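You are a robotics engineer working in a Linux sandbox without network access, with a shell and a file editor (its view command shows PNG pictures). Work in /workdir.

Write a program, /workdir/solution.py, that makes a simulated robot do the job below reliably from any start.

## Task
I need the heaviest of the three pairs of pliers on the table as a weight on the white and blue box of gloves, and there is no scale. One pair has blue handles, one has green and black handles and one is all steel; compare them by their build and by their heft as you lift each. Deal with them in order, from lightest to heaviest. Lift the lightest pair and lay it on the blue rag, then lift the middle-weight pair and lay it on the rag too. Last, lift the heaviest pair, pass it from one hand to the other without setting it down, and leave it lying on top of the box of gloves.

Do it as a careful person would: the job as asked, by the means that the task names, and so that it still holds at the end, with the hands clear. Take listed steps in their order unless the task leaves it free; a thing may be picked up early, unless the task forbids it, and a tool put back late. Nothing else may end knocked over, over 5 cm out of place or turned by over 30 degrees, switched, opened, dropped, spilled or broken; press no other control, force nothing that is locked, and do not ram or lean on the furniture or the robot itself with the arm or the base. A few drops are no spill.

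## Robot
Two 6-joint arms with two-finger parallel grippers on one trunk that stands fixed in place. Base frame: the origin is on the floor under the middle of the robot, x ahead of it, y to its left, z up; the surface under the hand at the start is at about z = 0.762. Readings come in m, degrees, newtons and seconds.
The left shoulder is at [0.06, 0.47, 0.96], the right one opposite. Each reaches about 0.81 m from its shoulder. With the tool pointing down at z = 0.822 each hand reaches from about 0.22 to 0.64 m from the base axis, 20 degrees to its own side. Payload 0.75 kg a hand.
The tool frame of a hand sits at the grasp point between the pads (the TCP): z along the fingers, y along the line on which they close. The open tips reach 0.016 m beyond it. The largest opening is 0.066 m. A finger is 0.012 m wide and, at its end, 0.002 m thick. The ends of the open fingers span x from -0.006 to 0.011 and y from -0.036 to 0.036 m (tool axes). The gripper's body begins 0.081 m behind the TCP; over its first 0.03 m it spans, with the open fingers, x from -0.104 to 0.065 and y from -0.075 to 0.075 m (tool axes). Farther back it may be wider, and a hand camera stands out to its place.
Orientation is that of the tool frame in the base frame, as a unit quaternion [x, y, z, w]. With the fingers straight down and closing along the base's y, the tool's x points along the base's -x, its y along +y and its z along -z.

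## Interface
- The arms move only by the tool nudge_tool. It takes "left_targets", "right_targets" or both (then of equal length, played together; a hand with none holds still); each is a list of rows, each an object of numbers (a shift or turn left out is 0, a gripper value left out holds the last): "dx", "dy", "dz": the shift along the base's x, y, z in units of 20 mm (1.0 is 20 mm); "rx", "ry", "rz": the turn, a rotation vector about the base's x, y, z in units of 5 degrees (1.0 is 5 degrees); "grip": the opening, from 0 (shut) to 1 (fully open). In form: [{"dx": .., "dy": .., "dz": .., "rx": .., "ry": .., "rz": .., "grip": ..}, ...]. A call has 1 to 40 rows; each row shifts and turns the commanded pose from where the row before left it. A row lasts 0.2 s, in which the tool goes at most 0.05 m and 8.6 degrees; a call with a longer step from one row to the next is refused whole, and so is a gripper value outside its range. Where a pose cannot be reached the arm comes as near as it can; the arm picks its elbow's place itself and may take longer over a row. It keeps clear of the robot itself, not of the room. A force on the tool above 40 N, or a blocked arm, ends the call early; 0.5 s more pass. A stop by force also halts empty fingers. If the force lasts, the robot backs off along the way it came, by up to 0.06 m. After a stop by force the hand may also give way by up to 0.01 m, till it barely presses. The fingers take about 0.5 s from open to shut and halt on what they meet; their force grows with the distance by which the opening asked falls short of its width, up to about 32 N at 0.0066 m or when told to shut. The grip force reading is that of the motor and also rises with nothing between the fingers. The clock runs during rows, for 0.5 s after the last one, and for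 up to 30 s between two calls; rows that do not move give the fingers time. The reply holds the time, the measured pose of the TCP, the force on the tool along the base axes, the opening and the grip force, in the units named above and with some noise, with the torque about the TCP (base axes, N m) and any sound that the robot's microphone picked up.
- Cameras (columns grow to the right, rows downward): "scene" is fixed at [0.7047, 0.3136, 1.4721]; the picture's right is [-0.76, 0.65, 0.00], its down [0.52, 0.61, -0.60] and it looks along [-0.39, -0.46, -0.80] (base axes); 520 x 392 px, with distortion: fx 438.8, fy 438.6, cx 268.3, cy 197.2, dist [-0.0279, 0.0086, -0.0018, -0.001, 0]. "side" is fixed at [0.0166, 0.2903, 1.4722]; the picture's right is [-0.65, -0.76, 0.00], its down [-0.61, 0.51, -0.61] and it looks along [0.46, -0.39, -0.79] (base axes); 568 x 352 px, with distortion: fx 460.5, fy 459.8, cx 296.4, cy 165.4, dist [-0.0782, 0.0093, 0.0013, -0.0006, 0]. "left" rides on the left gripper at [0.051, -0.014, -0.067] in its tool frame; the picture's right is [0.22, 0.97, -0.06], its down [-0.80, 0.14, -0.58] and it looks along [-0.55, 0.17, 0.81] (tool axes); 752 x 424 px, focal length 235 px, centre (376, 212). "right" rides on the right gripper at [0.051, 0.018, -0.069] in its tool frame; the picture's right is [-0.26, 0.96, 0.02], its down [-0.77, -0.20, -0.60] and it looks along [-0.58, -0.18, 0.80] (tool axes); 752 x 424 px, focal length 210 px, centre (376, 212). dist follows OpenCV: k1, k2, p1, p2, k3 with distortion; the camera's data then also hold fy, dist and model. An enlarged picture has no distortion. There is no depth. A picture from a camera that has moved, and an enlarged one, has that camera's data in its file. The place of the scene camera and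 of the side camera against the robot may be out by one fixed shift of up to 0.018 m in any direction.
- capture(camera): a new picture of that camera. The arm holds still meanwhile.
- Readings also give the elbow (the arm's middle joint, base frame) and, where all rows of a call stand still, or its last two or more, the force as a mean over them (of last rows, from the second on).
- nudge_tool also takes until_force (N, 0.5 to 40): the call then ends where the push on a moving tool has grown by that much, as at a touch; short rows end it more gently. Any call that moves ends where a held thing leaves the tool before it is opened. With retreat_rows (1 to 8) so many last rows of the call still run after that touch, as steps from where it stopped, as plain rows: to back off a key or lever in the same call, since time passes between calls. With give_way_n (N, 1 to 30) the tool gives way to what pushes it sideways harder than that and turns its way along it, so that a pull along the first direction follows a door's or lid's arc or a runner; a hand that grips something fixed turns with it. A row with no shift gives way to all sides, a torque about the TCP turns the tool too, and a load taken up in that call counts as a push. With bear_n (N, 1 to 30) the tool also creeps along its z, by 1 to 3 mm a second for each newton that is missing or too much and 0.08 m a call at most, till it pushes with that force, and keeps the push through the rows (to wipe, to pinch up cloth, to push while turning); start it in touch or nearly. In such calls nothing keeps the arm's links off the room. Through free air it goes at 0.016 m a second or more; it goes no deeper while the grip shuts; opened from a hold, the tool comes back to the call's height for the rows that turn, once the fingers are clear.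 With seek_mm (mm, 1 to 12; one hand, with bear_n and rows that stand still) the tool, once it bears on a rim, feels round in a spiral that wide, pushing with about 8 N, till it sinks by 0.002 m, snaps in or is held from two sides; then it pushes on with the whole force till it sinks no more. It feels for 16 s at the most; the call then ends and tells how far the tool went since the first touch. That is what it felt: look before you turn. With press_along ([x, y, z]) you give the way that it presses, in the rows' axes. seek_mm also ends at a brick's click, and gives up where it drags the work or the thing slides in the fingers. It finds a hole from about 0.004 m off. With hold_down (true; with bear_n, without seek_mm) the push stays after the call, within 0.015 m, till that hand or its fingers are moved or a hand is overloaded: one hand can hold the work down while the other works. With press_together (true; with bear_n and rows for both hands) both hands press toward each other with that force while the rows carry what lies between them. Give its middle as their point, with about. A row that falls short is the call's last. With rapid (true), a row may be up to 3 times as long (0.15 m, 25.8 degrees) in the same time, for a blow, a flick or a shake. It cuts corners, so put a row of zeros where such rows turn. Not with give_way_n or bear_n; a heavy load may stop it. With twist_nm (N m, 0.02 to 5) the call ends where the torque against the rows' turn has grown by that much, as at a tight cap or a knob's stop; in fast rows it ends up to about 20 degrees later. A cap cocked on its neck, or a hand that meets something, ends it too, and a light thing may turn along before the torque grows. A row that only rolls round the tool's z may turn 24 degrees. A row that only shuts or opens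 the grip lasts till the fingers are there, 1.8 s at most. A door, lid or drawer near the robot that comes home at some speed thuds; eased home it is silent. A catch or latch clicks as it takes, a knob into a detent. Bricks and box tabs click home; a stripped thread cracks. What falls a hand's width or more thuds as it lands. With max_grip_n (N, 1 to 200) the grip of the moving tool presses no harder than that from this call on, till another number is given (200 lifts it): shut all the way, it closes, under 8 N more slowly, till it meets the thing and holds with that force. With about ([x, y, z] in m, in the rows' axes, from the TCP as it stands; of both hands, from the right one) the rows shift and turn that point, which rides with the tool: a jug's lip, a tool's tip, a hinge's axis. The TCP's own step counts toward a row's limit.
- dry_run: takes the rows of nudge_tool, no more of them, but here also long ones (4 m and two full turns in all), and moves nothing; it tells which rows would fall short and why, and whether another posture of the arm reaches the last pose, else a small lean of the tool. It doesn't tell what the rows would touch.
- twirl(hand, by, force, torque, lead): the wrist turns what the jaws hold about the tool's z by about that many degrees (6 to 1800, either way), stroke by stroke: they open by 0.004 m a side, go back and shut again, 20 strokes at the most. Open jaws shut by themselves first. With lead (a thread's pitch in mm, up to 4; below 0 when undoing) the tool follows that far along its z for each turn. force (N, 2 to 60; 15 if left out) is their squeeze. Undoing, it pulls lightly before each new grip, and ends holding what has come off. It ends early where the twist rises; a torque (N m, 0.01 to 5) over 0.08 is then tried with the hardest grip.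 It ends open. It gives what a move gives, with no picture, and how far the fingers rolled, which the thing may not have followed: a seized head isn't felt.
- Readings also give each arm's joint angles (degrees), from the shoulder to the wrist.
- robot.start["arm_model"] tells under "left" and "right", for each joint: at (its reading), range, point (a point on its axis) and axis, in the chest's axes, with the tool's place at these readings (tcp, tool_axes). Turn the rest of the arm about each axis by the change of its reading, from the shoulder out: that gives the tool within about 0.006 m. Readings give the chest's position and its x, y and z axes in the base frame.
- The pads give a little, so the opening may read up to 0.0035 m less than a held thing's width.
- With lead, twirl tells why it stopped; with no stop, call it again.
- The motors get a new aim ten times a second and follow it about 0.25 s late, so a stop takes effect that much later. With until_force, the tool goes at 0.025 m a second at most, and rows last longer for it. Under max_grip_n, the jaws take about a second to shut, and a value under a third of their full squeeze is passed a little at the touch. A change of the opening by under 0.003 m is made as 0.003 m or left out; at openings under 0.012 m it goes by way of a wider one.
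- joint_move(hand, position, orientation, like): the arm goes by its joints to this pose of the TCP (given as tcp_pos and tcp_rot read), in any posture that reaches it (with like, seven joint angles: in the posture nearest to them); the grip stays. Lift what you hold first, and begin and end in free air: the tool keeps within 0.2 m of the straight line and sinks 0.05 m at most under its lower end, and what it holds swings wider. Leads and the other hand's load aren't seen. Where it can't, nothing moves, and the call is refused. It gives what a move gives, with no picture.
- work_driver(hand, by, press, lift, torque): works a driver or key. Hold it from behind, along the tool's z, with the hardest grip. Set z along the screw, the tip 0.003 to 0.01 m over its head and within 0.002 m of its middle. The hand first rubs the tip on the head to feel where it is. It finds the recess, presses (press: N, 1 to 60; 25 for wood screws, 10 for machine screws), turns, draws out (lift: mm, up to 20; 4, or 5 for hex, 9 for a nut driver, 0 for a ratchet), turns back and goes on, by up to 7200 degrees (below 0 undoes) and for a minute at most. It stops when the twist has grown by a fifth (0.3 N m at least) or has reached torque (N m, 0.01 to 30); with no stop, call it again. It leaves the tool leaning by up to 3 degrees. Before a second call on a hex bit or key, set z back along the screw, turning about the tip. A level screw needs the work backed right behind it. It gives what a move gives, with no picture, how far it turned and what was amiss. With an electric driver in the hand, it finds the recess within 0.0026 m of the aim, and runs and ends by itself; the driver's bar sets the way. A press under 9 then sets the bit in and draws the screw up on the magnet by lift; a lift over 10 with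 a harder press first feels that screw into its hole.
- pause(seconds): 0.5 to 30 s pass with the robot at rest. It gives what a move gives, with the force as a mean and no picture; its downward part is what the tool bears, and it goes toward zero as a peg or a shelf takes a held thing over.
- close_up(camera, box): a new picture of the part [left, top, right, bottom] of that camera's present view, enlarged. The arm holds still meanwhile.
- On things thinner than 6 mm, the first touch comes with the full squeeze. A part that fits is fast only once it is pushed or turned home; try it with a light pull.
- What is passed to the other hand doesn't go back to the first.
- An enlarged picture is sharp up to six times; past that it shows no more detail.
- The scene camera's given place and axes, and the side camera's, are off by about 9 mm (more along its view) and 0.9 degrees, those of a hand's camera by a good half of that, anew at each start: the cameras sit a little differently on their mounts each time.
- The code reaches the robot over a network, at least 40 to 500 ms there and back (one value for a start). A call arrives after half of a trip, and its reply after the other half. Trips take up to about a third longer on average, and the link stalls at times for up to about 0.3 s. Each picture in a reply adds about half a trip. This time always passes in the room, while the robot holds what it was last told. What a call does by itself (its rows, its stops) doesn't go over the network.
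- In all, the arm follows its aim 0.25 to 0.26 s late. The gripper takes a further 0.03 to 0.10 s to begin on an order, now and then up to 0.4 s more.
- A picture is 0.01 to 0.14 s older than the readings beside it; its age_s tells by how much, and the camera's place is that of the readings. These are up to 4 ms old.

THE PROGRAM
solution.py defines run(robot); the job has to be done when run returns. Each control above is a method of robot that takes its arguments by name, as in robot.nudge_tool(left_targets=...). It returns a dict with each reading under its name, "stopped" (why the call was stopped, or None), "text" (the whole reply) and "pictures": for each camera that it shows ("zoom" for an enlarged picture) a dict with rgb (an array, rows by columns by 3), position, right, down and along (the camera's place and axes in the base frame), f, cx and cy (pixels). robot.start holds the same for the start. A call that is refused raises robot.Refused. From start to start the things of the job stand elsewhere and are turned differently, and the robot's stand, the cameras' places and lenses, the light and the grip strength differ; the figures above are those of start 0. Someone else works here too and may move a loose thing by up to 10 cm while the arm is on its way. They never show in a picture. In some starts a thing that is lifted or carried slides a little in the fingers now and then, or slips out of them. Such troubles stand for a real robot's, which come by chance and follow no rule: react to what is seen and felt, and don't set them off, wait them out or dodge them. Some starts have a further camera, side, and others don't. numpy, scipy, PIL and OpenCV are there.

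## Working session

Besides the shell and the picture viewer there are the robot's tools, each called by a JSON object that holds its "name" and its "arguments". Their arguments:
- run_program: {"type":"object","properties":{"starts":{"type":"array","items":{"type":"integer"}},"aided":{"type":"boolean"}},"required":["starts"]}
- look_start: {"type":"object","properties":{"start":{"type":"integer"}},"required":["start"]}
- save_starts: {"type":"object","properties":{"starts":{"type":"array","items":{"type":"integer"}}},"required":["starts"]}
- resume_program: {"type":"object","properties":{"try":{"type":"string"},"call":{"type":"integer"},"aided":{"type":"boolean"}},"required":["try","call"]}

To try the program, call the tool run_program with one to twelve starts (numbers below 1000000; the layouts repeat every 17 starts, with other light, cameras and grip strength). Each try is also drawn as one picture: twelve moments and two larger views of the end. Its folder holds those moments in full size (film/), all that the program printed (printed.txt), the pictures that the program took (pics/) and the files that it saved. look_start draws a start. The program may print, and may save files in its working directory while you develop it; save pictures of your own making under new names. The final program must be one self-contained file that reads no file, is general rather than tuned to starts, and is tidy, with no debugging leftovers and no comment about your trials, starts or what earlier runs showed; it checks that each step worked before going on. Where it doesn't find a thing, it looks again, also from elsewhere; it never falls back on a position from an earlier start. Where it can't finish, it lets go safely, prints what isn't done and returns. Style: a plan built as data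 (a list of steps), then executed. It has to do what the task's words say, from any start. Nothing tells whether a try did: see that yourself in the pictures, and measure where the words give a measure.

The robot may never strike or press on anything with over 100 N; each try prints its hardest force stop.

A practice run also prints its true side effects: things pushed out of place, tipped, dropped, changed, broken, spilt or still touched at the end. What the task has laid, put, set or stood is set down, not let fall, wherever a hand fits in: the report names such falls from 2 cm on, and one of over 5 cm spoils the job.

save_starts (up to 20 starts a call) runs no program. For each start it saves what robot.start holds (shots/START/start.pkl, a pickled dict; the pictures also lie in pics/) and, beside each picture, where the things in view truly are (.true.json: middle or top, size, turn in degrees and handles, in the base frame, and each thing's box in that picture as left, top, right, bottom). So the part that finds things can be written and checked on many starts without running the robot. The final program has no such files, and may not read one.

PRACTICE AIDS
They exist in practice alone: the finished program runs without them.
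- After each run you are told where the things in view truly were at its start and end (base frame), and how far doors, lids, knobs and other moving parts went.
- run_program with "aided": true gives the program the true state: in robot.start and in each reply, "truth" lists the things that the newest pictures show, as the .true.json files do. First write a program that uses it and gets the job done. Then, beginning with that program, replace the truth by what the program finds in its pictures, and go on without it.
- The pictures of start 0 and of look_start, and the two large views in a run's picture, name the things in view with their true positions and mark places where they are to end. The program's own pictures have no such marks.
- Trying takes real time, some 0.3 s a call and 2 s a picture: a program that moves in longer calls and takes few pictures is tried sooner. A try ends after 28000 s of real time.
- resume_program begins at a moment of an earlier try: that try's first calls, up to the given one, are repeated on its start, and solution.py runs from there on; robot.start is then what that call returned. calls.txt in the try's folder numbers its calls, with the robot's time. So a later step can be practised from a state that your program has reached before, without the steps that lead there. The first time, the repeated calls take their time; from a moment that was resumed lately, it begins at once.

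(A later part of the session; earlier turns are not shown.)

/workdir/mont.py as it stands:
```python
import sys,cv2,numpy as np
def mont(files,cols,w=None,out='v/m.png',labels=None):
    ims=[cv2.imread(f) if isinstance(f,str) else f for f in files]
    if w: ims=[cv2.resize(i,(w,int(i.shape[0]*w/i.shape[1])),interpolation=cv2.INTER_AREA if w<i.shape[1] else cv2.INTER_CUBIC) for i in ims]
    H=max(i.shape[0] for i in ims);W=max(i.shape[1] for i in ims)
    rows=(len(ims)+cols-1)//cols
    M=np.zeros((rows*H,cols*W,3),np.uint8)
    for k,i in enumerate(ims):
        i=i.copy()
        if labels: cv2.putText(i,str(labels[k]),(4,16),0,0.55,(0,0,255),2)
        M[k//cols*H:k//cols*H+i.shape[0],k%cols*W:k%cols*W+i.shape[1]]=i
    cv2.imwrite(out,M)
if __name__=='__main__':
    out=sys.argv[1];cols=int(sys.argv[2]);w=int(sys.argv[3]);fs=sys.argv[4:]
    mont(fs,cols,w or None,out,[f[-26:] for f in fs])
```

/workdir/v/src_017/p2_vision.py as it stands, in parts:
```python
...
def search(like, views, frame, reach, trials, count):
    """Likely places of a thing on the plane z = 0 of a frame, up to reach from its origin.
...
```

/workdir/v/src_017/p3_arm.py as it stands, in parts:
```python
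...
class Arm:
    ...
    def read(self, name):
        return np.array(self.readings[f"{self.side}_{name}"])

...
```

```bash
cd /workdir && cat src/p3_arm.py; grep -n "def lies_like" -A14 src/*.py
```

```text
# ---------------------------------------------------------------- the arms

TIP = shift(4 * MM, 0, 16 * MM)
FULL_OPENING = 66 * MM
ROW_UNITS = np.repeat([20 * MM, 5 * DEG], 3)
DEAD_BAND = np.array([0.28, 1.1, 0.7, 0.25, 0.3, 0.3]) * DEG
FINGER_BALLS = MM * np.array([
    (-3.5, 1.5, -2, 2), (3.5, 1.5, -2, 2), (-4.5, 2.7, -7, 2.8), (4.5, 2.7, -7, 2.8),
    (-5, 4.5, -14, 4), (5, 4.5, -14, 4), (-8, 7, -24, 6.5), (5, 7, -24, 6.5),
    (-11, 11, -38, 9), (7, 11, -38, 9), (-16, 17, -60, 16), (9, 17, -60, 16)])
FINGER_CORNERS = MM * np.array([
    (-5, -0.5, 0), (6, -0.5, 0), (6, 2, 0), (15, 19, -42), (24, 30, -66), (-30, 5, -72), (-30, 30, -72), (24, 5, -72)])
BODY_BALLS = MM * np.array(
    [(-4, y, -106, 30) for y in (-60, -30, 0, 30, 60)]
    + [(50, -14, -98, 17), (50, 14, -98, 17), (-92, -10, -146, 31), (-92, 10, -146, 31),
       (-50, 0, -140, 22), (-4, 0, -150, 42), (-4, 0, -205, 45)])


def hand_balls(opening):
    """Balls that fill a hand, from the point between its fingertips: fingers first, then body."""
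    finger = FINGER_BALLS + np.multiply.outer(opening, (0, 0.5, 0, 0))[..., None, :]
    body = np.broadcast_to(BODY_BALLS, finger.shape[:-2] + BODY_BALLS.shape)
    return np.concatenate([finger, finger * (1, -1, 1, 1), body], -2)


class Linkage:
    """Kinematics of an arm. Its angles: pan, shoulder, elbow, forearm roll, wrist bend, tool roll."""

    def __init__(self, model, chest):
        self.shoulder, elbow, wrist = carry(chest, np.array(model["point"])[[1, 3, 5]])
        tool = np.eye(4)
        tool[:3] = np.c_[np.transpose(model["tool_axes"]), model["tcp"]]
        tool = chest @ tool
        self.links = length(np.diff([self.shoulder, elbow, wrist, tool[:3, 3]], axis=0))
        rest = self.angles(tool)
        limits = []
        for own, joint in enumerate((0, 1, 3, 4, 5, 6)):
            axis = step_between(self.tool(rest), self.tool(rest + 0.1 * np.eye(6)[own]))[3:]
            sign = np.sign(axis @ chest[:3, :3] @ model["axis"][joint])
            limits.append(sorted(rest[own] + sign * (np.array(model["range"][joint]) - model["at"][joint]) * DEG))
        self.low, self.high = np.transpose(limits)
        self.low[[2, 4]] = np.maximum(self.low[[2, 4]], (18 * DEG, 8 * DEG))

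    def angles(self, tool):
        upper, fore, hand = self.links
        wrist = tool[..., :3, 3] - hand * tool[..., :3, 2] - self.shoulder
        pan = np.arctan2(wrist[..., 1], wrist[..., 0])
        elbow = np.arccos(np.clip((length(wrist) ** 2 - upper ** 2 - fore ** 2) / (2 * upper * fore), -1, 1))
        shoulder = (-np.arctan2(wrist[..., 2], length(wrist[..., :2]))
                    - np.arctan2(fore * np.sin(elbow), upper + fore * np.cos(elbow)))
        rest = turn("y", -shoulder - elbow) @ turn("z", -pan) @ tool @ turn("y", -np.pi / 2)
        return np.stack([pan, shoulder, elbow, np.arctan2(rest[..., 1, 0], -rest[..., 2, 0]),
                         np.arccos(np.clip(rest[..., 0, 0], -1, 1)),
                         np.arctan2(rest[..., 0, 1], rest[..., 0, 2])], -1)

    def forearm(self, angles):
        return (shift(*self.shoulder) @ turn("z", angles[..., 0]) @ turn("y", angles[..., 1])
                @ shift(self.links[0]) @ turn("y", angles[..., 2]))

    def tool(self, angles):
        return (self.forearm(angles) @ shift(self.links[1]) @ turn("x", angles[..., 3]) @ turn("y", angles[..., 4])
                @ turn("x", angles[..., 5]) @ shift(self.links[2]) @ turn("y", np.pi / 2))

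    def leeway(self, angles):
        """How far the nearest joint is from its limit, a stretched elbow or a straight wrist."""
        return np.minimum(angles - self.low, self.high - angles).min(-1)


class Arm:
    """An arm with its hand and camera. Its pose is that of the point between the fingertips,
    corrected by what the camera has shown of the error in its readings."""

    def __init__(self, robot, side, readings):
        self.robot, self.side, self.readings = robot, side, readings
        chest = np.eye(4)
        chest[:3] = np.c_[np.transpose(readings["chest axes"]), readings["chest position"]]
        self.linkage = Linkage(robot.start["arm_model"][side], chest)
        self.error = np.zeros(6)
        self.mount = inverse(self.pose) @ camera_pose(robot.start["pictures"][side])
        self.lead = np.zeros(6)
        self.load = self.hold = self.lost_at = None
        self.engaged = False

    def read(self, name):
        return np.array(self.readings[f"{self.side}_{name}"])

    def corrected(self, tool):
        tool = tool.copy()
        tool[..., :3, :3] = Rotation.from_rotvec(self.error[3:]).as_matrix() @ tool[..., :3, :3]
        tool[..., :3, 3] += self.error[:3]
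        return tool @ TIP

    def angles_for(self, pose):
        tool = pose @ inverse(TIP)
        tool[..., :3, :3] = Rotation.from_rotvec(-self.error[3:]).as_matrix() @ tool[..., :3, :3]
        tool[..., :3, 3] -= self.error[:3]
        return self.linkage.angles(tool)

    def pose_for(self, angles):
        return self.corrected(self.linkage.tool(angles))

    def leeway(self, pose):
        return self.linkage.leeway(self.angles_for(pose))

    def stretch(self, pose):
        """From 0 to 1, how straight the elbow is: friction in a straight arm feigns large forces."""
        return ramp(self.angles_for(pose)[..., 2], 75 * DEG, 20 * DEG) ** 2

    @property
    def pose(self):
        tool = shift(*self.read("tcp_pos"))
        tool[:3, :3] = Rotation.from_quat(self.read("tcp_rot")).as_matrix()
        return self.corrected(tool)

    @property
    def opening(self):
        return float(self.read("gripper_width"))

    def balls(self, pose, opening):
        """Balls that fill the hand and the forearm at a pose."""
        forearm = np.array([(share * self.linkage.links[1], 0, 0, 0.042) for share in (0.2, 0.45, 0.65, 0.83)])
        return np.concatenate([placed(pose, hand_balls(opening)),
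                               placed(self.linkage.forearm(self.angles_for(pose)), forearm)], -2)

    def send(self, rows, **options):
        try:
            reply = self.robot.nudge_tool(**{f"{self.side}_targets": rows}, **options)
        except self.robot.Refused as refusal:
            raise Trouble(f"a move of the {self.side} arm was refused: {refusal}") from refusal
        self.readings.update(reply)
        if self.load and self.opening < 3 * MM:
            self.load, self.lost_at = None, self.pose[:3, 3]
            raise Trouble(f"the pliers slipped out of the {self.side} hand")
        if reply["stopped"]:
            raise Trouble(f"the {self.side} arm {reply['stopped']}")

    def glide(self, *poses, pace=1.0):
        """Moves through poses in short rows. A joint that turns back is first taken across its dead band."""
        path = [self.pose]
        for pose in poses:
            start, step = path[-1], step_between(path[-1], pose)
            count = int(np.ceil(max(length(step[:3]) / 0.024, length(step[3:]) / (5.5 * DEG), 0.01) / pace))
            path += [nudged(start, step * share) for share in np.arange(1, count + 1) / count]
        angles = self.angles_for(np.array(path))
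        aims = [self.linkage.tool(angles[0] + self.lead)]
        for before, after in zip(angles, angles[1:]):
            self.lead = np.clip(self.lead + 3 * (after - before), -DEAD_BAND / 2, DEAD_BAND / 2)
            aims.append(self.linkage.tool(after + self.lead))
        rows = [dict(zip(("dx", "dy", "dz", "rx", "ry", "rz"), (step / ROW_UNITS).tolist()))
                for step in map(step_between, aims, aims[1:])]
        for first in range(0, len(rows), 40):
            self.send(rows[first:first + 40])

    def bend(self, by):
        """Turns the joints slowly by these angles."""
        self.glide(self.pose_for(self.angles_for(self.pose) + by), pace=0.25)

    def settle(self, goal, within=6 * MM, tries=3, pace=1.0):
        """Goes straight to a pose, making up for what the soft joints lag behind."""
        for attempt in range(tries):
            miss = step_between(self.pose, goal)
            if length(miss[:3]) < within and length(miss[3:]) < within / 0.07:
                break
            self.glide(nudged(self.pose, miss * (0.85 if attempt else 1)), pace=pace)
        print('   settle', self.side, attempt, np.round(step_between(self.pose, goal) / np.repeat([MM, DEG], 3), 1))  # DEV

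    def follow(self, path, pace=1.0):
        """Runs along a path, taking up the lag anew after each stretch."""
        for first in range(0, len(path), 16):
            self.glide(*path[first:first + 16], pace=pace)

    def feel_down(self, goal, clearance):
        """Lowers the hand in small steps until it no longer follows. Tells whether that was near the goal;
        if so, the touch corrects the hand's reading of its height."""
        way = np.cross(goal[:3, 1], np.cross(UP, goal[:3, 1]))
        way /= way[2]
        self.settle(shift(*way * clearance) @ goal, within=2.5 * MM, tries=5, pace=0.4)
        heights = [self.pose[2, 3] - goal[2, 3]]
        while heights[-1] > -28 * MM and len(heights) < 40:
            step = 0.6 * step_between(self.pose, shift(*way * max(0, heights[-1])) @ goal)
            step[2] = 0
            self.glide(shift(*(way if heights[-1] > 0 else UP) * -3 * MM) @ nudged(self.pose, step))
            heights.append(self.pose[2, 3] - goal[2, 3])
            idle_steps = np.sum(np.array(heights) < heights[-1] + 2 * MM) - 1
            if idle_steps >= (3 if heights[-1] < heights[0] - 5 * MM else 6):
                break
        print('   feel', np.round(np.array(heights) / MM, 1), np.round(step_between(self.pose, goal) / np.repeat([MM, DEG], 3), 1), self.read('wrist_force'))  # DEV
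        self.send([{"dz": min(idle_steps, 3) * 3.5 * MM / ROW_UNITS[2]}])
        self.lead[:] = 0
        touched = -28 * MM < heights[-1] < 22 * MM
        self.error[2] -= touched * (heights[-1] + 1 * MM)
        return touched

    def lift_off(self):
        """Raises the hand until its fingertips have just left the surface."""
        touching = self.pose[2, 3]
        for _ in range(8):
            if self.pose[2, 3] < touching + 1 * MM:
                self.bend(np.array([0, -0.15, 0, 0, 0, 0]) * DEG)

    def grip(self, opening):
        if opening == 0 or abs(min(opening, FULL_OPENING) - self.opening) > 1 * MM:
            self.send([{"grip": float(np.clip(opening / FULL_OPENING, 0, 1))}, {}])

    def back_off(self, by):
        self.settle(self.pose @ shift(z=-by), within=10 * MM, pace=0.5)
        self.engaged = False

    def heft(self):
        """The downward pull on the hand, as the mean after rising and after sinking: friction cancels in it."""
        rise, pulls = np.array([0, -1.6, -1.6, 0, 0, 0]) * DEG, []
        for stroke in (rise, -rise, rise, -rise):
            self.bend(stroke)
            pulls.append(-self.read("wrist_force")[2])
            print('   heft', self.read("wrist_force"), self.read("tcp_pos"))  # DEV
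        return np.mean(pulls)

    def picture(self):
        return self.robot.capture(camera=self.side)["pictures"][self.side]

    def view(self, picture=None, pose=None, with_load=False):
        """A view from the hand's camera, without the parts that the fingers and their load cover."""
        pose = self.pose if pose is None else pose
        view = View(picture or self.picture(), pose @ self.mount)
        for side in (1, -1):
            view.hide_hull(carry(pose, (FINGER_CORNERS + (0, self.opening / 2, 0)) * (1, side, 1)))
        if self.load and not with_load:
            view.hide_balls(placed(pose, self.load.balls_in_place()))
        return view

    def sees_load(self):
        """The pliers in the fingers as the camera shows them, in the base frame; or None."""
        return find_in_hand(self.load.moved(self.pose), self.view(with_load=True), self.pose, self.hold.half)

    def find_fingers(self, pictures):
        """Corrects the camera's place on the hand by where the open fingers show."""
        views = [View(picture, self.mount) for picture in pictures]
        tries = [refine(Sighting(FINGERS, shift(z=z)), views, slide=5 * MM, rise=5 * MM, spin=0.1 * DEG, rounds=14)
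                 for z in (-7 * MM, 0, 7 * MM)]
        best = max(tries, key=lambda sighting: sighting.match)
        self.mount = inverse(best.pose) @ self.mount
        return best.match


src/p2_vision.py:190:    def lies_like(self, other):
src/p2_vision.py-191-        """Whether it lies as another sighting of it does, but for the errors of the cameras."""
src/p2_vision.py-192-        turned = abs(heading(inverse(self.pose) @ other.pose)) + abs(self.hinge - other.hinge)
src/p2_vision.py-193-        play = 0.025 if self.shape.holds else 0.04
src/p2_vision.py-194-        return (length((self.middle - other.middle)[:2]) < play and turned < 14 * DEG
src/p2_vision.py-195-                and np.allclose(self.shape.balls, other.shape.balls))
src/p2_vision.py-196-
src/p2_vision.py-197-    def from_behind(self):
src/p2_vision.py-198-        """The same pliers, described by the drawing of their other face."""
src/p2_vision.py-199-        return replace(self, shape=faces_of(self.shape)[-1],
src/p2_vision.py-200-                       pose=self.pose @ shift(z=self.thickness) @ turn("x", np.pi))
src/p2_vision.py-201-
src/p2_vision.py-202-
src/p2_vision.py-203-def placed(pose, balls):
src/p2_vision.py-204-    centres = carry(pose, balls[..., :3])
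```

```bash
cd /workdir && ls runs | tail -30; ls runs/017_start112; cat runs/017_start112/printed.txt; sed -n 185,300p runs/017_start112/calls.txt | cut -c1-170
```

```text
014_start70
014_start71
014_start72
014_start75
015_start73
015_start74
015_start76
015_start77
015_start79
015_start82
016_start70
016_start78
016_start80
016_start81
016_start83
016_start92
017_start102
017_start103
017_start104
017_start106
017_start109
017_start111
017_start112
017_start114
017_start115
017_start116
017_start117
017_start118
018_start112
018_start116
calls.txt
film
film.png
pics
printed.txt
solution.py
Done: find the things.
From lightest to heaviest by build: blue-handled pliers, green-and-black pliers, all-steel pliers
Done: compare the pliers by their build.
Heft of the blue-handled pliers: about 1.5 N, which fits their build.
Done: lift the lightest pliers.
Done: lay the lightest pliers on the rag.
Heft of the green-and-black pliers: about 1.3 N, which fits their build.
Done: lift the middle-weight pliers.
Done: lay the middle-weight pliers on the rag.
Shifting the all-steel pliers on the table, to where the next hand can reach them.
While trying to lift the heaviest pliers: the all-steel pliers did not show in the expected place.
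Shifting the all-steel pliers on the table, to where the next hand can reach them.
While trying to lift the heaviest pliers: the all-steel pliers did not show in the expected place.
Shifting the all-steel pliers on the table, to where the next hand can reach them.
While trying to lift the heaviest pliers: the fingers shut to 0 mm instead of 14 mm.
Shifting the all-steel pliers on the table, to where the next hand can reach them.
Heft of the all-steel pliers: about 6.0 N, which fits their build.
Done: lift the heaviest pliers.
Done: pass the heaviest pliers to the other hand.
Done: lay the heaviest pliers on the box of gloves.
Done: take the hands clear and check the result.
185 340.5 s nudge_tool
186 340.7 s capture
187 345.7 s nudge_tool
188 349.2 s nudge_tool
189 351.0 s nudge_tool
190 352.7 s nudge_tool
191 354.3 s nudge_tool
192 355.9 s nudge_tool
193 356.8 s nudge_tool
194 356.9 s capture
195 358.3 s nudge_tool
196 359.1 s nudge_tool
197 359.3 s close_up
198 377.0 s nudge_tool
199 380.9 s nudge_tool
200 384.7 s nudge_tool
201 386.9 s nudge_tool
202 387.1 s capture
203 387.3 s capture
204 391.2 s nudge_tool
205 395.1 s nudge_tool
206 397.5 s nudge_tool
207 397.7 s capture
208 401.6 s nudge_tool
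209 405.5 s nudge_tool
210 407.7 s nudge_tool
211 411.6 s nudge_tool
212 414.0 s nudge_tool
213 414.2 s capture
214 419.4 s nudge_tool
215 423.3 s nudge_tool
216 426.1 s nudge_tool
217 427.8 s nudge_tool
218 429.4 s nudge_tool
219 431.3 s nudge_tool
220 432.9 s nudge_tool
221 433.8 s nudge_tool
222 433.9 s capture
223 435.8 s nudge_tool
224 436.0 s capture
225 437.8 s nudge_tool
226 438.8 s nudge_tool
227 439.7 s nudge_tool
228 440.5 s nudge_tool
229 441.4 s nudge_tool
230 442.2 s nudge_tool
231 443.4 s nudge_tool
232 444.2 s nudge_tool
233 445.1 s nudge_tool
234 445.9 s nudge_tool
235 446.8 s nudge_tool
236 447.6 s nudge_tool
237 448.8 s nudge_tool
238 449.7 s nudge_tool
239 450.6 s nudge_tool
240 451.6 s nudge_tool
241 453.5 s nudge_tool
242 454.3 s nudge_tool
243 454.4 s close_up
244 471.3 s nudge_tool
245 475.2 s nudge_tool
246 479.1 s nudge_tool
247 482.3 s nudge_tool
248 482.5 s capture
249 482.7 s capture
250 486.6 s nudge_tool
251 490.5 s nudge_tool
252 491.5 s nudge_tool
253 491.7 s capture
254 495.6 s nudge_tool
255 499.4 s nudge_tool
256 500.5 s nudge_tool
257 504.3 s nudge_tool
258 505.1 s nudge_tool
259 505.3 s capture
260 507.8 s nudge_tool
261 511.6 s nudge_tool
262 515.5 s nudge_tool
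263 517.5 s nudge_tool
264 519.2 s nudge_tool
265 520.9 s nudge_tool
266 522.7 s nudge_tool
267 524.4 s nudge_tool
268 525.2 s nudge_tool
269 525.4 s capture
270 527.5 s nudge_tool
271 527.7 s capture
272 529.4 s nudge_tool
273 530.5 s nudge_tool
274 531.3 s nudge_tool
275 532.2 s nudge_tool
276 533.1 s nudge_tool
277 534.0 s nudge_tool
278 534.8 s nudge_tool
279 535.7 s nudge_tool
280 536.5 s nudge_tool
281 537.4 s nudge_tool
282 538.2 s nudge_tool
283 539.0 s nudge_tool
284 539.9 s nudge_tool
285 541.1 s nudge_tool
286 542.5 s nudge_tool
287 543.6 s nudge_tool
288 545.2 s nudge_tool
289 545.4 s capture
290 548.2 s nudge_tool
291 549.8 s nudge_tool
292 551.6 s nudge_tool
293 553.2 s nudge_tool
294 553.3 s capture
295 562.4 s nudge_tool
296 569.4 s nudge_tool
297 573.2 s nudge_tool
298 574.2 s nudge_tool
299 575.0 s nudge_tool
300 575.2 s capture
```

```bash
cd /workdir && grep -n "error\|feel\|clasp\|calibrated\|Done" runs/018_start112/dev.txt | cut -c1-220
```

```text
6:[11] calibrated left [ 0.      0.      0.     -0.5089  3.1078  2.1357] 0.7599598933862662
13:[21] calibrated right [-3.7037 -5.3264 -1.8628  2.3939  3.0756  0.0675] 0.7599598933862662
33:[28] Done: find the things.
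35:[28] Done: compare the pliers by their build.
48:[39]    error right [ -4.1912 -14.6354  -3.1264]
50:[48]    feel [13.3  8.4  5.8  2.8 -0.  -1.5 -1.7 -1.9] [-2.1 -1.7  1.9 -0.5  0.4  0.2] [ 5.5  5.8 15.9]
51:[50]    clasp 0.0264 0.0266 26.9
61:[58] Done: lift the lightest pliers.
76:[69]    error right [  4.8526 -11.049   -2.1995]
78:[80]    feel [14.9 14.2 10.   8.3  5.4  3.  -2.  -2.7 -3.7 -3.8] [-1.7 -1.7  3.8 -0.5  0.4  0.1] [-6.2 -5.8  9.1]
84:[86]    error right [  6.3526 -10.8069   0.6128]
88:[86] Done: lay the lightest pliers on the rag.
101:[96]    error right [-10.9579 -15.4836   1.4264]
103:[105]    feel [14.6 11.3  8.1  6.   1.9  1.5  1.3  1.2] [-0.1  0.9 -1.2  0.2 -0.2 -0.6] [-10.   -9.4  26.1]
104:[107]    clasp 0.0271 0.0282 27.2
114:[115] Done: lift the middle-weight pliers.
129:[124]    error right [ 9.0421 -7.2499 -0.779 ]
131:[134]    feel [14.6 12.7 10.9  5.8  1.9  0.3 -1.9 -2.5 -3.4 -3.7] [-1.1 -1.6  3.7 -0.2  0.4  0.3] [-15.3 -10.3   9. ]
137:[140]    error right [11.741  -5.5711  1.9609]
141:[140] Done: lay the middle-weight pliers on the rag.
161:[165]    error right [ -1.4719 -13.6276  -2.9149]
163:[176]    feel [18.4 16.3 14.3 13.4  9.7  6.9  1.8  1.7  1.3  1.4] [-1.  -1.2 -1.4 -0.   0.4  0.1] [-26.4 -16.9  11. ]
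164:[178]    clasp 0.0144 0.0137 27.0
181:[206]    feel [15.2 15.  11.3  8.9  3.8  1.9 -2.1 -2.5 -2.7 -4.2 -5.1 -5.1 -4.9] [-1.4 -1.   4.9 -0.2  0.4  0.1] [-24.7 -17.2  11.3]
194:[225]    error left [-4.8488  5.713  -0.7903]
196:[235]    feel [19.4 19.3 13.2 10.7  7.2  4.7  4.6  4.4  4.4] [-1.6  2.  -4.4  0.2  0.9  0.2] [ 10.5 -14.1   8.8]
197:[237]    clasp 0.0149 0.0152 27.4
202:[241] Done: lift the heaviest pliers.
218:[258]    clasp 0.0149 0.0137 26.9
220:[260] Done: pass the heaviest pliers to the other hand.
236:[274]    error right [ -9.5499 -12.5799  -1.4095]
238:[282]    feel [15.3 14.  10.7  8.3  3.   2.7  2.1  2.2] [-1.5 -0.6 -2.2 -0.1  0.5 -0.1] [-0.3  0.8 14.1]
244:[288]    error right [ -8.5986 -13.623   -4.6292]
249:[288] Done: lay the heaviest pliers on the box of gloves.
266:[293] Done: take the hands clear and check the result.
```

```bash
cd /workdir && python3 - <<'E'
import json,glob
for s in range(17):
    fs=glob.glob(f'shots/{s}/**/*.true.json',recursive=True)
    th={}
    for f in fs:
        d=json.load(open(f))
        items=d if isinstance(d,list) else d.get('things',d)
        for t in (items if isinstance(items,list) else [dict(name=k,**v) for k,v in items.items()]):
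            th[t.get('name')]=t
    out=[]
    for k,t in th.items():
        if any(w in str(k) for w in ('glove','steel','rag')):
            p=t.get('middle') or t.get('top')
            out.append(f"{k[:22]} {p} {t.get('turn')}")
    print(s,' | '.join(out))
E
```

```text
0 blue rag None None | box of nitrile gloves None None
1 blue rag None None | box of nitrile gloves None None
2 blue rag None None | box of nitrile gloves None None
3 blue rag None None | box of nitrile gloves None None
4 blue rag None None | box of nitrile gloves None None
5 blue rag None None | box of nitrile gloves None None
6 blue rag None None | box of nitrile gloves None None
7 blue rag None None | box of nitrile gloves None None
8 blue rag None None | box of nitrile gloves None None
9 blue rag None None | box of nitrile gloves None None
10 blue rag None None | box of nitrile gloves None None
11 blue rag None None | box of nitrile gloves None None
12 blue rag None None | box of nitrile gloves None None
13 blue rag None None | box of nitrile gloves None None
14 blue rag None None | box of nitrile gloves None None
15 blue rag None None | box of nitrile gloves None None
16 blue rag None None | box of nitrile gloves None None
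```

```bash
cd /workdir && cat src/p5_choice.py
```

```text
# ---------------------------------------------------------------- how to take and where to lay

HOVER = 0.08
LEANS = np.array([0, -12, 12, -22, 22, -30, 30, -37, 37, 43]) * DEG


@dataclass
class Grip:
    """A way to hold pliers, in their frame: the hand's pose as it closes, and once they sit square in it."""
    entry: np.ndarray
    pose: np.ndarray
    width: float
    opening: float
    half: int
    cost: float


def grips(thing, world, spares=(24, 10), cants=(0, -10, 10, -18, 18), deeper=0.0):
    """Ways to take the pliers from above. A lean along the handle or a cant across it gives reach and room."""
    found, balls = [], thing.balls()
    for hold, flip, lean, cant in product(thing.shape.holds, (0, np.pi), LEANS, np.array(cants) * DEG):
        width = hold.width * thing.size
        if width * abs(np.sin(cant)) > 0.36 * thing.thickness:
            continue
        middle = (turn("z", hold.half * thing.hinge / 2)
                  @ shift(hold.x * thing.size, hold.y * thing.size, thing.thickness / 2) @ turn("z", hold.way + flip))
        depth = (thing.thickness / 2 - 5.5 * MM * abs(np.sin(lean)) + deeper) / np.cos(lean)
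        for spare in spares:
            opening = width + spare * MM + (hold.half == 0) * hold.x * thing.hinge
            lost_depth = opening / 2 * abs(np.sin(cant))
            hand = turn("y", -lean) @ DOWN @ shift(z=depth - lost_depth / np.cos(lean))
            entry = middle @ turn("x", cant) @ hand
            cost = hold.cost + ((lean / DEG + 8) / 35) ** 2 + lost_depth / (3 * MM) + (max(spares) - spare) / 18
            for tried in world.tried_grips:
                cost += 3 * ramp(length(entry[:3, 3] - tried[:3, 3]), 0.02, 0)
            if hold.half:
                fingers = placed(entry, hand_balls(opening)[:2 * len(FINGER_BALLS)])
                cost += shortfall(gap_between(fingers, balls[thing.shape.ball_halves != hold.half]), 0.005, 0)
            if cost < np.inf and opening <= FULL_OPENING:
                found.append(Grip(entry, middle @ hand, width, opening, hold.half, cost))
    return found


def strain(arm, poses, openings, world, name):
    """The cost of coming down to each pose to take or leave the named pliers."""
    cost = 2 * shortfall(np.minimum(arm.leeway(poses), arm.leeway(poses @ shift(z=-HOVER))), 22 * DEG, 1 * DEG)
    fit = np.isfinite(cost)
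    poses, farther = poses[fit], poses[fit]
    farther[:, :2, 3] += 0.02 * unit(poses[:, :2, 3] - arm.linkage.shoulder[:2])
    balls = arm.balls(poses, np.broadcast_to(openings, cost.shape)[fit])
    fingers, body = np.split(balls, [2 * len(FINGER_BALLS)], 1)
    floor = poses[:, 2, 3].min(initial=np.inf) - world.table
    cost[fit] += (2 * ramp(arm.leeway(farther), 0, -15 * DEG)
                  + 2 * shortfall(world.room(balls, mind_box=floor < 0.04), 0.04, 0.008)
                  + shortfall(world.room(arm.balls(poses @ shift(z=-HOVER), FULL_OPENING)), 0.045, 0.012)
                  + shortfall(world.height(body) - floor, 0.03, 0.006)
                  + 4 * shortfall(world.room_among_pliers(fingers, name), 0.008, -0.005)
                  + 7 * ramp(world.room_beside_rag(fingers, poses), 0.012, -0.002) ** 2)
    return cost


def cheapest(costs, count):
    """The indices of the lowest costs, without prohibitive ones."""
    return np.argsort(costs)[:min(np.isfinite(costs).sum(), count)]


def layings(thing, places):
    """Poses on a plane with the middle of the pliers at each of the places, turned every way."""
    x, y, way = np.reshape([(*place, way * DEG) for place in places for way in range(0, 360, 12)], (-1, 3)).T
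    return shift(x, y) @ turn("z", way) @ shift(*-thing.own_middle()[:2])


def spots_on(support, world, name, thing):
    """Poses in which the pliers could lie on the rag or on the box, and their costs."""
    under = world.things[support]
    spread = (30, 30) if support == RAG else (54, 15)
    poses = layings(thing, product(*(np.linspace(-reach, reach, 7) * MM for reach in spread)))
    balls = placed(poses, thing.balls())
    margin = (HALF_SIDES[support] * under.size - abs(balls[..., :2]) - balls[..., 3:]).min((1, 2))
    if support == RAG:
        room_for_another = (length(balls[..., :2]) - balls[..., 3]).min(1)
        cost = 3 * shortfall(margin, 0.026, 0) + ramp(room_for_another, 0.014, 0)
    else:
        off_centre = carry(poses, thing.own_middle()[None])[:, 0, :2] / (0.07, 0.02)
        cost = 1.5 * shortfall(margin, 0.012, -0.03) + length(off_centre) ** 2
    top = under.pose @ shift(z=under.thickness)
    cost += 3 * shortfall(world.room_among_pliers(placed(top, balls), name), 0.025, 0.002)
    best = cheapest(cost, 600)
    return top @ poses[best], cost[best]


def spots_on_table(bare, next_arms, world, name, thing):
    """Poses in which the pliers could lie on the bare table, for one of next_arms to take; and their costs."""
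    poses = shift(z=world.table) @ layings(thing, bare.places())
    balls = placed(poses, thing.balls())
    cost = 2 * shortfall(bare.margin(balls), 0.025, 0.003) + shortfall(world.room(balls), 0.05, 0.02)
    nearest = np.min([length(poses[:, :2, 3] - arm.linkage.shoulder[:2]) for arm in next_arms], 0)
    best = cheapest(cost + 15 * np.maximum(nearest, 0.55), 1200)
    poses, cost = poses[best], cost[best]
    cost += np.min([grip.cost + strain(arm, poses @ grip.entry, grip.opening, world, name)
                    for arm in next_arms for grip in grips(thing, world, cants=(0,))], 0, initial=np.inf)
    return poses[cost < np.inf], cost[cost < np.inf]


def best_spot(arm, grip_pose, width, spots, world, name):
    """The cost and the pose of the hand for the spot that suits an arm and a grip best."""
    poses, cost = spots
    cost = cost + strain(arm, poses @ grip_pose, width + 12 * MM, world, name)
    return (cost.min(), poses[cost.argmin()] @ grip_pose) if np.isfinite(cost).any() else (np.inf, None)


def takes(arms, world, name):
    """The ways in which the arms can lift the pliers, as (cost, arm, grip), the cheapest first."""
    thing = world.things[name]
    options = grips(thing, world)
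    poses = thing.pose @ np.reshape([grip.entry for grip in options], (-1, 4, 4))
    found = []
    for arm in arms:
        costs = strain(arm, poses, [grip.opening for grip in options], world, name)
        found += [(cost + grip.cost, arm, grip) for cost, grip in zip(costs, options) if cost < np.inf]
    return sorted(found, key=itemgetter(0))


def choose_take(arms, world, name, spots):
    """The arm and grip that lift the pliers and lay them at one of the spots with the least strain; or None."""
    least, best = np.inf, None
    for cost, arm, grip in takes(arms, world, name):
        if cost + spots[1].min(initial=np.inf) >= least:
            break
        cost += best_spot(arm, grip.pose, grip.width, spots, world, name)[0]
        if cost < least:
            least, best = cost, (arm, grip)
    print('   take', name, round(least, 2), best and (best[0].side, describe(best[1])))  # DEV
    return best


def meeting(giver, load, taker, grip, world):
    """The cost and the giver's pose for the best place where the taker can get a grip on the giver's load:
    low, over free table within reach of both, with the jaws down so that the loose half falls open."""
    handle_angles = {-grip.half: 35 * DEG + load.hinge, grip.half: 35 * DEG}
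    load = load.hinged(0.0, grip.half)
    facing = load.from_behind().pose @ grip.pose
    homes = np.array([home[:2] for home in world.homes])

    def costs_and_poses(guesses):
        x, y, z, way, pitch, roll = guesses.T
        pliers = shift(x, y, world.table + z) @ turn("z", way) @ turn("y", pitch) @ turn("z", roll)
        poses = pliers @ shift(*-load.own_middle()) @ inverse(load.pose)
        away = np.min([length(guesses[:, :2] - home) for home in (*homes, homes.mean(0))], 0)
        cost = 4 * z + 5 * away + 3 * length(guesses[:, :2] - homes.mean(0))
        for half, weight in ((-grip.half, 4), (grip.half, 1)):
            opening_pull = pliers[:, 2, :2] @ (np.sin(handle_angles[half]), -np.cos(handle_angles[half]) * half)
            cost += weight * np.maximum(0, 0.45 - opening_pull)
        for arm, pose in ((giver, poses), (taker, poses @ facing)):
            cost += 8 * np.maximum(0, length(guesses[:, :2] - arm.linkage.shoulder[:2]) - 0.62) + 4 * arm.stretch(pose)
            for stand in (pose, pose @ shift(z=-HOVER)):
                balls = arm.balls(stand, FULL_OPENING)
                room = np.minimum(world.room(balls), world.height(balls) - 0.02)
                cost += 4 * np.maximum(0, 1 - arm.leeway(stand) / (30 * DEG)) ** 2
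                cost += 4 * np.maximum(0, 1 - room / 0.07) ** 2
        return cost, poses

    random = np.random.default_rng(0)
    towards_giver = np.pi / 2 * np.sign(giver.linkage.shoulder[1])
    doubt = np.array([0.06, 0.1, 0.05, 0.4, 0.4, 0.7])
    guesses = random.normal((*homes.mean(0), 0.22, towards_giver, np.pi / 2, np.pi), doubt, (400, 6))
    for scale in (0.6, 0.4, 0.3, 0.2, 0.1):
        best = guesses[np.argsort(costs_and_poses(guesses)[0])[:10]]
        guesses = np.r_[best, random.normal(np.repeat(best, 12, 0), scale * doubt)]
    cost, poses = costs_and_poses(guesses)
    return (cost.min() if cost.min() < 9 else np.inf), poses[cost.argmin()]


def second_grips(taker, thing, world, name, support):
    """The grips from behind with which the taker can lay the pliers, as (cost, grip), the cheapest first."""
    thing = thing.from_behind()
    spots = spots_on(support, world, name, thing)
    found = [(grip.cost + best_spot(taker, grip.pose, grip.width, spots, world, name)[0], grip)
             for grip in grips(thing, world, spares=(20,), cants=(0,), deeper=4 * MM) if grip.cost < 3]
    return sorted((option for option in found if option[0] < np.inf), key=itemgetter(0))


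def partners(load, hold, options):
    """Those of the second grips that take the free half of a load and stay clear of the holding hand.
    Seen from behind, the free half has the same sign as the held one."""
    options = [(cost, grip) for cost, grip in options if grip.half == hold.half]
    poses = load.from_behind().pose @ np.reshape([grip.pose for _, grip in options], (-1, 4, 4))
    apart = gap_between(placed(poses, hand_balls([grip.opening for _, grip in options])), hand_balls(hold.width))
    found = [(cost + 2 * shortfall(gap, 0.018, 0.007), grip) for (cost, grip), gap in zip(options, apart)]
    return sorted((option for option in found if option[0] < np.inf), key=itemgetter(0))


def choose_meeting(giver, taker, world, name, support):
    """The giver's pose and the taker's grip for the best handover of the giver's load; or None."""
    opened = giver.load.hinged(0.0, giver.hold.half)
    least, best = np.inf, None
    for cost, grip in partners(opened, giver.hold, second_grips(taker, opened, world, name, support))[:16]:
        more, pose = meeting(giver, giver.load, taker, grip, world)
        if cost + more < least:
            least, best = cost + more, (pose, grip)
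    print('   meeting', round(least, 2), best and (best[0][:3, 3], best[0][:3, 2], describe(best[1])))  # DEV
    return best


def choose_take_to_pass(arms, world, name, support):
    """The arm and grip that lift the pliers so that the other arm can take and lay them, or None;
    and the arms whose partner can reach the support."""
    thing = replace(world.things[name], hinge=0.0)
    pairs, givers = [], []
    for giver, taker in (arms, arms[::-1]):
        seconds = second_grips(taker, thing, world, name, support)
        if seconds:
            givers.append(giver)
            for cost, _, first in takes([giver], world, name)[:80]:
                load = replace(thing, pose=inverse(first.pose))
                pairs += [(cost + 1.3 * more, giver, first, load, taker, second)
                          for more, second in partners(load, first, seconds)[:3]]
    least, best = np.inf, None
    for number, (cost, giver, first, load, taker, second) in enumerate(sorted(pairs, key=itemgetter(0))):
        if number > (30 if best else 120):
            break
        cost += meeting(giver, load, taker, second, world)[0]
        if cost < least:
            least, best = cost, (giver, first)
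    print('   take', name, round(least, 2), best and (best[0].side, describe(best[1])))  # DEV
    return best, givers
```

```bash
cd /workdir && python3 - <<'E'
import glob,re,numpy as np
rows=[]
for f in sorted(glob.glob('runs/0*_start*/dev.txt')):
    b=int(f[5:8])
    if b<8: continue
    txt=open(f).read()
    lines=txt.split('\n')
    for i,l in enumerate(lines):
        m=re.search(r'feel \[([^\]]*)\]',' '.join(lines[i:i+2])) if ' feel ' in l else None
        if m:
            h=np.array([float(x) for x in re.findall(r'-?\d+\.\d*',m.group(1))])
            nxt=[x for x in lines[i+1:i+4] if 'clasp' in x]
            rows.append((h[-1],f[5:-8],h,nxt[0][:60] if nxt else 'release'))
hs=np.array([r[0] for r in rows]); pk=np.array([r[3]!='release' for r in rows])
print(len(hs),'pick',np.percentile(hs[pk],[0,2,10,50,90,98,100]),'rel',np.percentile(hs[~pk],[0,2,10,50,90,98,100]))
for r in sorted(rows,key=lambda r:-r[0])[:16]: print(r[1],r[2],r[3])
E
```

```text
347 pick [-7.4   -6.932 -5.16  -1.5    4.02   8.292 14.3  ] rel [-29.3   -11.692  -7.39   -3.5     2.8     8.258  11.7  ]
016_start78 [19.3 16.4 14.3 14.2 14.3 14.3] [211]    clasp 0.0146 0.0135 32.6
015_start79 [17.5 12.3 11.8 11.8 11.7] release
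016_start80 [11.7 11.3 10.8 10.6 10.7 10.7 10.8] [76]    clasp 0.0 0.0274 23.6
014_start72 [15.2 12.9 11.3 11.1 10.4 10. ] release
016_start70 [13.9 11.1  9.6  9.5  9.1  9.   9.   9.1  9.1] [128]    clasp 0.0298 0.03 27.6
011_start24 [15.7  9.4  8.9  9.7  8.9] release
014_start70 [14.3 11.9 10.   9.1  9.2  8.7] [122]    clasp 0.0288 0.03 28.2
013_start61 [13.1  9.8  8.6  8.5  8.5  8.7  8.5  8.5] release
010_start27 [20.7 18.8 18.9 12.   8.6  8.6  8.6  8.1] [244]    clasp 0.0171 0.0161 22.5
010_start18 [19.5 17.4 16.4 12.9  9.7  7.9  7.9  7.7] [161]    clasp 0.0175 0.015 32.7
009_start17 [18.8 15.3 13.3  9.2  7.5  7.4  7.6] [128]    clasp 0.0139 0.013390457421386738 21.8
016_start80 [10.7  7.7  7.3  7.4  7.6  7.5  7.6  7.5] [175]    clasp 0.0065 0.0081 33.1
012_start46 [14.4 11.6  7.8  7.6  7.5  7.4] release
012_start34 [14.5 10.2  9.1  7.6  6.8  7.   7. ] release
013_start63 [18.7 14.5 12.3  8.9  6.4  6.   6.   6.3] [175]    clasp 0.0158 0.0138 32.8
015_start74 [15.4 12.6 11.2  9.7  7.9  7.4  6.3  6. ] release
```

```bash
cd /workdir && ls runs/017_start112/pics | grep png | tr '\n' ' '; echo; for n in 195 227 258 260; do python3 -c "
import json,glob
for f in glob.glob('runs/017_start112/pics/${n}_*.json'):
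    if 'true' in f: continue
    d=json.load(open(f)); print(f,{k:d[k] for k in ('position','along') if k in d})"; done; ls runs/017_start112/film
```

```text
000_left.png 000_right.png 000_scene.png 000_side.png 001_scene.png 002_side.png 003_left.png 004_right.png 008_left.png 010_left.png 013_left.png 022_right.png 024_right.png 026_right.png 030_zoom.png 031_zoom.png 032_scene.png 033_side.png 034_zoom.png 046_right.png 048_right.png 067_right.png 073_right.png 080_right.png 082_right.png 086_right.png 106_right.png 116_right.png 118_right.png 135_right.png 141_right.png 145_right.png 147_right.png 151_right.png 169_right.png 174_scene.png 175_side.png 179_left.png 186_right.png 195_right.png 199_zoom.png 205_scene.png 206_side.png 210_left.png 218_right.png 227_right.png 230_zoom.png 236_scene.png 237_side.png 241_left.png 248_right.png 258_right.png 260_right.png 280_zoom.png 286_scene.png 287_side.png 291_left.png 297_right.png 308_right.png 310_right.png 329_right.png 334_right.png 341_right.png 359_right.png 371_left.png 373_left.png 390_left.png 391_left.png 395_left.png 400_right.png 402_right.png 409_right.png 418_right.png 420_right.png 422_right.png 445_right.png 448_zoom.png 449_zoom.png 
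runs/017_start112/pics/195_right.json {'position': [0.5372, -0.2274, 0.9239], 'along': [0.161, 0.1404, -0.977]}
runs/017_start112/pics/227_right.json {'position': [0.5374, -0.2273, 0.9255], 'along': [0.1564, 0.1372, -0.9781]}
runs/017_start112/pics/258_right.json {'position': [0.5365, -0.2255, 0.9268], 'along': [0.1606, 0.1415, -0.9768]}
runs/017_start112/pics/260_right.json {'position': [0.5672, -0.2394, 0.883], 'along': [0.1542, 0.137, -0.9785]}
00_0s.png
01_29s.png
02_61s.png
03_101s.png
04_150s.png
05_187s.png
06_267s.png
07_330s.png
08_453s.png
09_608s.png
10_679s.png
11_770s.png
```

```bash
cd /workdir && cat off.py dev_tail.py | head -120; grep -n "def find_near" -B2 -A32 src/p2_vision.py; grep -n "steel" runs/018_start112/dev.txt | head -12 | cut -c1-200
```

```text
import glob
exec(''.join(open(f).read() for f in sorted(glob.glob('/workdir/src/p*.py'))))
import pickle,os,time,types,json,sys
from mont import mont
np.set_printoptions(precision=2,suppress=True,linewidth=220)
TN={BLUE:'small blue pliers',GREEN:'green handled pliers',STEEL:'multitool pliers',BOX:'box of nitrile gloves',RAG:'blue rag'}
HN={BLUE:'small blue pliers handle',GREEN:'green handled pliers handle',STEEL:'multitool handle'}
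def truth_of(st,log,upto=None):
    T={t['name']:t for t in st.get('truth',[])}
    for n,k,r in log[:upto]:
        if isinstance(r,dict):
            for t in r.get('truth',[]) or []: T[t['name']]=t
    return T
def true_xy(T,name):
    if name in HN:
        return np.array(T[HN[name]]['pivot']) if HN[name] in T else None
    return np.array(T[TN[name]]['centre'])
def shots_of(st,log):
    rd=dict(st);out=[]
    for i,(n,k,r) in enumerate(log):
        if n=='capture': out.append((i,k['camera'],r['pictures'][k['camera']],dict(rd)))
        elif isinstance(r,dict) and 'left_tcp_pos' in r: rd.update(r)
    return out
def draw(view,sightings,scale=1,crop=None,pad=30):
    im=np.clip(view.image[...,::-1]*220,0,255).astype(np.uint8)
    im=cv2.resize(im,None,fx=scale,fy=scale,interpolation=cv2.INTER_CUBIC)
    al=[]
    for s in sightings:
        e=np.array([base_cue(c)=='edge' and c!='foot' for c in s.shape.cues])
        P=carry(s.pose,swung(s.shape.points,s.shape.halves,s.hinge)*s.size)[e]
        u,v=view.project(P);u=(u+.5)*scale-.5;v=(v+.5)*scale-.5
        al.append(np.c_[u,v])
        for a,b in zip(u,v):
            if abs(a)<1e4 and abs(b)<1e4: cv2.circle(im,(int(round(a)),int(round(b))),1 if scale>1 else 0,(0,0,255),-1)
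    if crop and al:
        al=np.concatenate(al);c=(al.max(0)+al.min(0))/2;h=int((al.max(0)-al.min(0)).max()/2+pad)
        h=min(h,900)
        im=cv2.resize(cv2.getRectSubPix(im,(2*h,2*h),tuple(map(float,c))),(crop,crop),interpolation=cv2.INTER_AREA)
    return im
def true_world(s,face=0):
    T={t['name']:t for k in (s,s+17) for f in glob.glob(f'/workdir/shots/{k}/pics/*.true.json') for t in json.load(open(f))['things']}
    for f in glob.glob('/workdir/v/c*.pkl'):
        if int(os.path.basename(f)[1:-4])%17==s: T={**pickle.load(open(f,'rb'))[1],**T}
    st=pickle.load(open(f'/workdir/shots/{s}/start.pkl','rb'));rd=dict(st)
    arms=[Arm(types.SimpleNamespace(start=st),k,rd) for k in('left','right')]
    w=World(T[TN[BOX]]['foot_top_z'][0]);z=w.table
    b=T[TN[BOX]];w.things[BOX]=Sighting(SHAPES[BOX][0],shift(*b['centre'][:2],z)@turn('z',b['yaw']*DEG))
    r=T[TN[RAG]];d=np.subtract(r['corners'][1],r['corners'][0]);w.things[RAG]=Sighting(SHAPES[RAG][0],shift(*r['centre'][:2],z)@turn('z',np.arctan2(d[1],d[0])))
    for n in PLIERS:
        t=T[TN[n]];yaw=(t['yaw']+5*(n==STEEL))*DEG
        p=T[HN[n]]['pivot'] if HN[n] in T else carry(shift(*t['centre'])@turn('z',yaw),np.array([(-.02,-.02,0) if n==STEEL else (-.02,.004,0)]))[0]
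        w.things[n]=Sighting(SHAPES[n][face if n==STEEL else 0],shift(*p[:2],z)@turn('z',yaw));w.homes.append(w.things[n].middle)
    for k,n in enumerate(('cleaner spray','jar lid')):
        if n in T: w.bystanders+=[replace(p,pose=shift(*T[n]['centre'][:2],z)@turn('z',(T[n]['yaw']+180)*DEG)@shift(-.008*(k==0))@p.pose) for p in (SPRAY_BOTTLE,JAR)[k].solids]
    return w,arms,T
def describe(g):
    return 'at %.0f,%.0f lean %.0f cant %.0f half %d spare %.0f camx %.1f' % (*g.pose[:2, 3] * 1000, np.degrees(np.arcsin(-g.pose[2, 0])), np.degrees(np.arcsin(g.entry[2, 1])), g.half, (g.opening - g.width) * 1000, g.pose[0, 0])


def describe(g):
    return 'at %.0f,%.0f lean %.0f cant %.0f half %d spare %.0f camx %.1f' % (*g.pose[:2, 3] * 1000, np.degrees(np.arcsin(-g.pose[2, 0])), np.degrees(np.arcsin(g.entry[2, 1])), g.half, (g.opening - g.width) * 1000, g.pose[0, 0])
LOOKS = []
def note_look(view, like, seen, hand):
    def pack(s):
        return s and (next((n, v.index(s.shape)) for n, v in SHAPES.items() if s.shape in v), s.pose, s.size, s.hinge, s.match, s.shown)
    LOOKS.append((len(CALLS) - 1, view.pose, np.packbits(view.clear > 0), pack(like), pack(seen), hand))
    print('   look', pack(like)[0], seen and (np.round(np.r_[carry(inverse(like.pose), seen.middle[None])[0] - like.own_middle(), step_between(shift(), inverse(like.pose) @ seen.pose)[3:]] / np.repeat([MM, DEG], 3), 1), 'hinge %.0f m %.2f sh %.2f' % (seen.hinge / DEG, seen.match, seen.shown)))

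_near, _inhand, _support = find_near, find_in_hand, find_support
def find_support(like, view):
    seen = _support(like, view); note_look(view, like, seen, None); return seen
def find_near(like, view, tip=0.0):
    seen = _near(like, view, tip); note_look(view, like, seen, None); return seen
def find_in_hand(like, view, hand, half):
    seen = _inhand(like, view, hand, half); note_look(view, like, seen, hand); return seen

_run = run
def run(robot):
    import pickle, time
    np.set_printoptions(precision=4, suppress=True, linewidth=200)
    log = []
    class Spy:
        start = robot.start
        Refused = robot.Refused
        def __getattr__(self, name):
            def call(**kw):
                try:
                    reply = getattr(robot, name)(**kw)
                except robot.Refused as e:
                    log.append((name, kw, str(e))); raise
                log.append((name, kw, reply))
                return reply
            return call
    globals()['CALLS'] = log
    out = open('dev.txt', 'w')
    import builtins
    globals()['print'] = lambda *a, **k: builtins.print(f'[{len(log)}]', *a, file=out, flush=True)
    t0 = time.time()
    try:
        _run(Spy())
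    finally:
        print('real s', round(time.time() - t0), 'cpu', round(time.process_time()))
        pickle.dump(LOOKS, open('looks.pkl', 'wb'))
        pickle.dump((robot.start, log), open('log.pkl', 'wb'))
361-
362-
363:def find_near(like, view, tip=0.0):
364-    """Pliers within a few centimetres of where they are expected, seen from close by; or None."""
365-    def polished(guess):
366-        for share in (1, 0.4):
367-            guess = refine(guess, [view], slide=4 * MM * share, spin=4 * DEG * share, rise=5 * MM * share,
368-                           tip=tip, swing=4 * DEG)
369-        return guess
370-
371-    unmoved = either_face(like, polished)
372-    if unmoved.match > CLEAR_MATCH and unmoved.shown > 0.15:
373-        return unmoved
374-    trials = [(way, hinge) for hinge in np.unique([like.hinge, *np.linspace(*like.shape.hinge, 4)])
375-              for way in np.arange(-36, 37, 6) * DEG if abs(way) < 19 * DEG + abs(hinge - like.hinge) / 2]
376-    guesses = []
377-    for face in faces_of(like.shape):
378-        some = [guess for z in np.arange(-36, 37, 9) * MM
379-                for guess in search(replace(like, shape=face), [view], like.pose @ shift(z=z), 0.05, trials, 1)]
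380-        guesses += sorted(some, key=lambda guess: -guess.match)[:3]
381-    best = surest([unmoved, *(either_face(guess, polished) for guess in guesses)], 0.15)
382-    return unmoved if best and unmoved.match > best.match - 0.04 else best
383-
384-
385-def find_in_hand(like, view, hand, held_half):
386-    """Pliers that may have slid, tipped or swung shut in the fingers of the hand with the camera; or None.
387-    Poses that show them edge-on are left out, as the drawing then fits any straight edge."""
388-    def face_shows(pose):
389-        return abs((unit(view.eye - pose[..., :3, 3]) * pose[..., :3, 2]).sum(-1)) > 0.25
390-
391-    slide, tip, hinge = np.array(list(product(
392-        np.arange(-15, 16, 3) * MM, np.arange(-60, 61, 4) * DEG, np.linspace(*like.shape.hinge, 7)))).T
393-    pads = hand @ shift(z=-like.thickness / 2)
394-    poses = pads @ turn("y", tip) @ inverse(pads) @ like.hinged(hinge, held_half).pose
395-    poses[:, :3, 3] += np.outer(slide, unit(np.cross(hand[:3, 1], like.pose[:3, 2])))
31:[28]    find all-steel pliers 1.16 [ 0.6191 -0.2488  0.7681]
32:[28]    note all-steel pliers [ 0.6083 -0.2832  0.76  ] 81 size 1.013 hinge 0 m 1.16 sh 1.00
34:[28] From lightest to heaviest by build: blue-handled pliers, green-and-black pliers, all-steel pliers
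142:[140]    take all-steel pliers inf None
149:[155]    take all-steel pliers 4.99 ('right', 'at 18,18 lean -30 cant 0 half 1 spare 24 camx -0.6')
150:[155] Shifting the all-steel pliers on the table, to where the next hand can reach them.
157:[163]    look ('all-steel pliers', 0) (array([ 11.5, -17.2,  -2.6,   0. ,   0. ,   2.1]), 'hinge 0 m 0.99 sh 1.00')
159:[165]    look ('all-steel pliers', 0) (array([-1.2,  5.5,  7.5,  0. ,  0. , -1.3]), 'hinge 0 m 1.05 sh 1.00')
160:[165]    note all-steel pliers [ 0.6088 -0.2833  0.76  ] 81 size 1.013 hinge 0 m 1.05 sh 1.00
168:[182]    look ('all-steel pliers', 0) (array([ 0.6, -1.6, -1.5, -0.3, -2.5,  1.2]), 'hinge 0 m 1.18 sh 0.72')
173:[186] Heft of the all-steel pliers: about 3.3 N, which fits their build.
175:[187]    look ('all-steel pliers', 0) (array([ 0.6, -1.4, -1.4, -0. , -2.3,  1.2]), 'hinge 0 m 1.18 sh 0.72')
```

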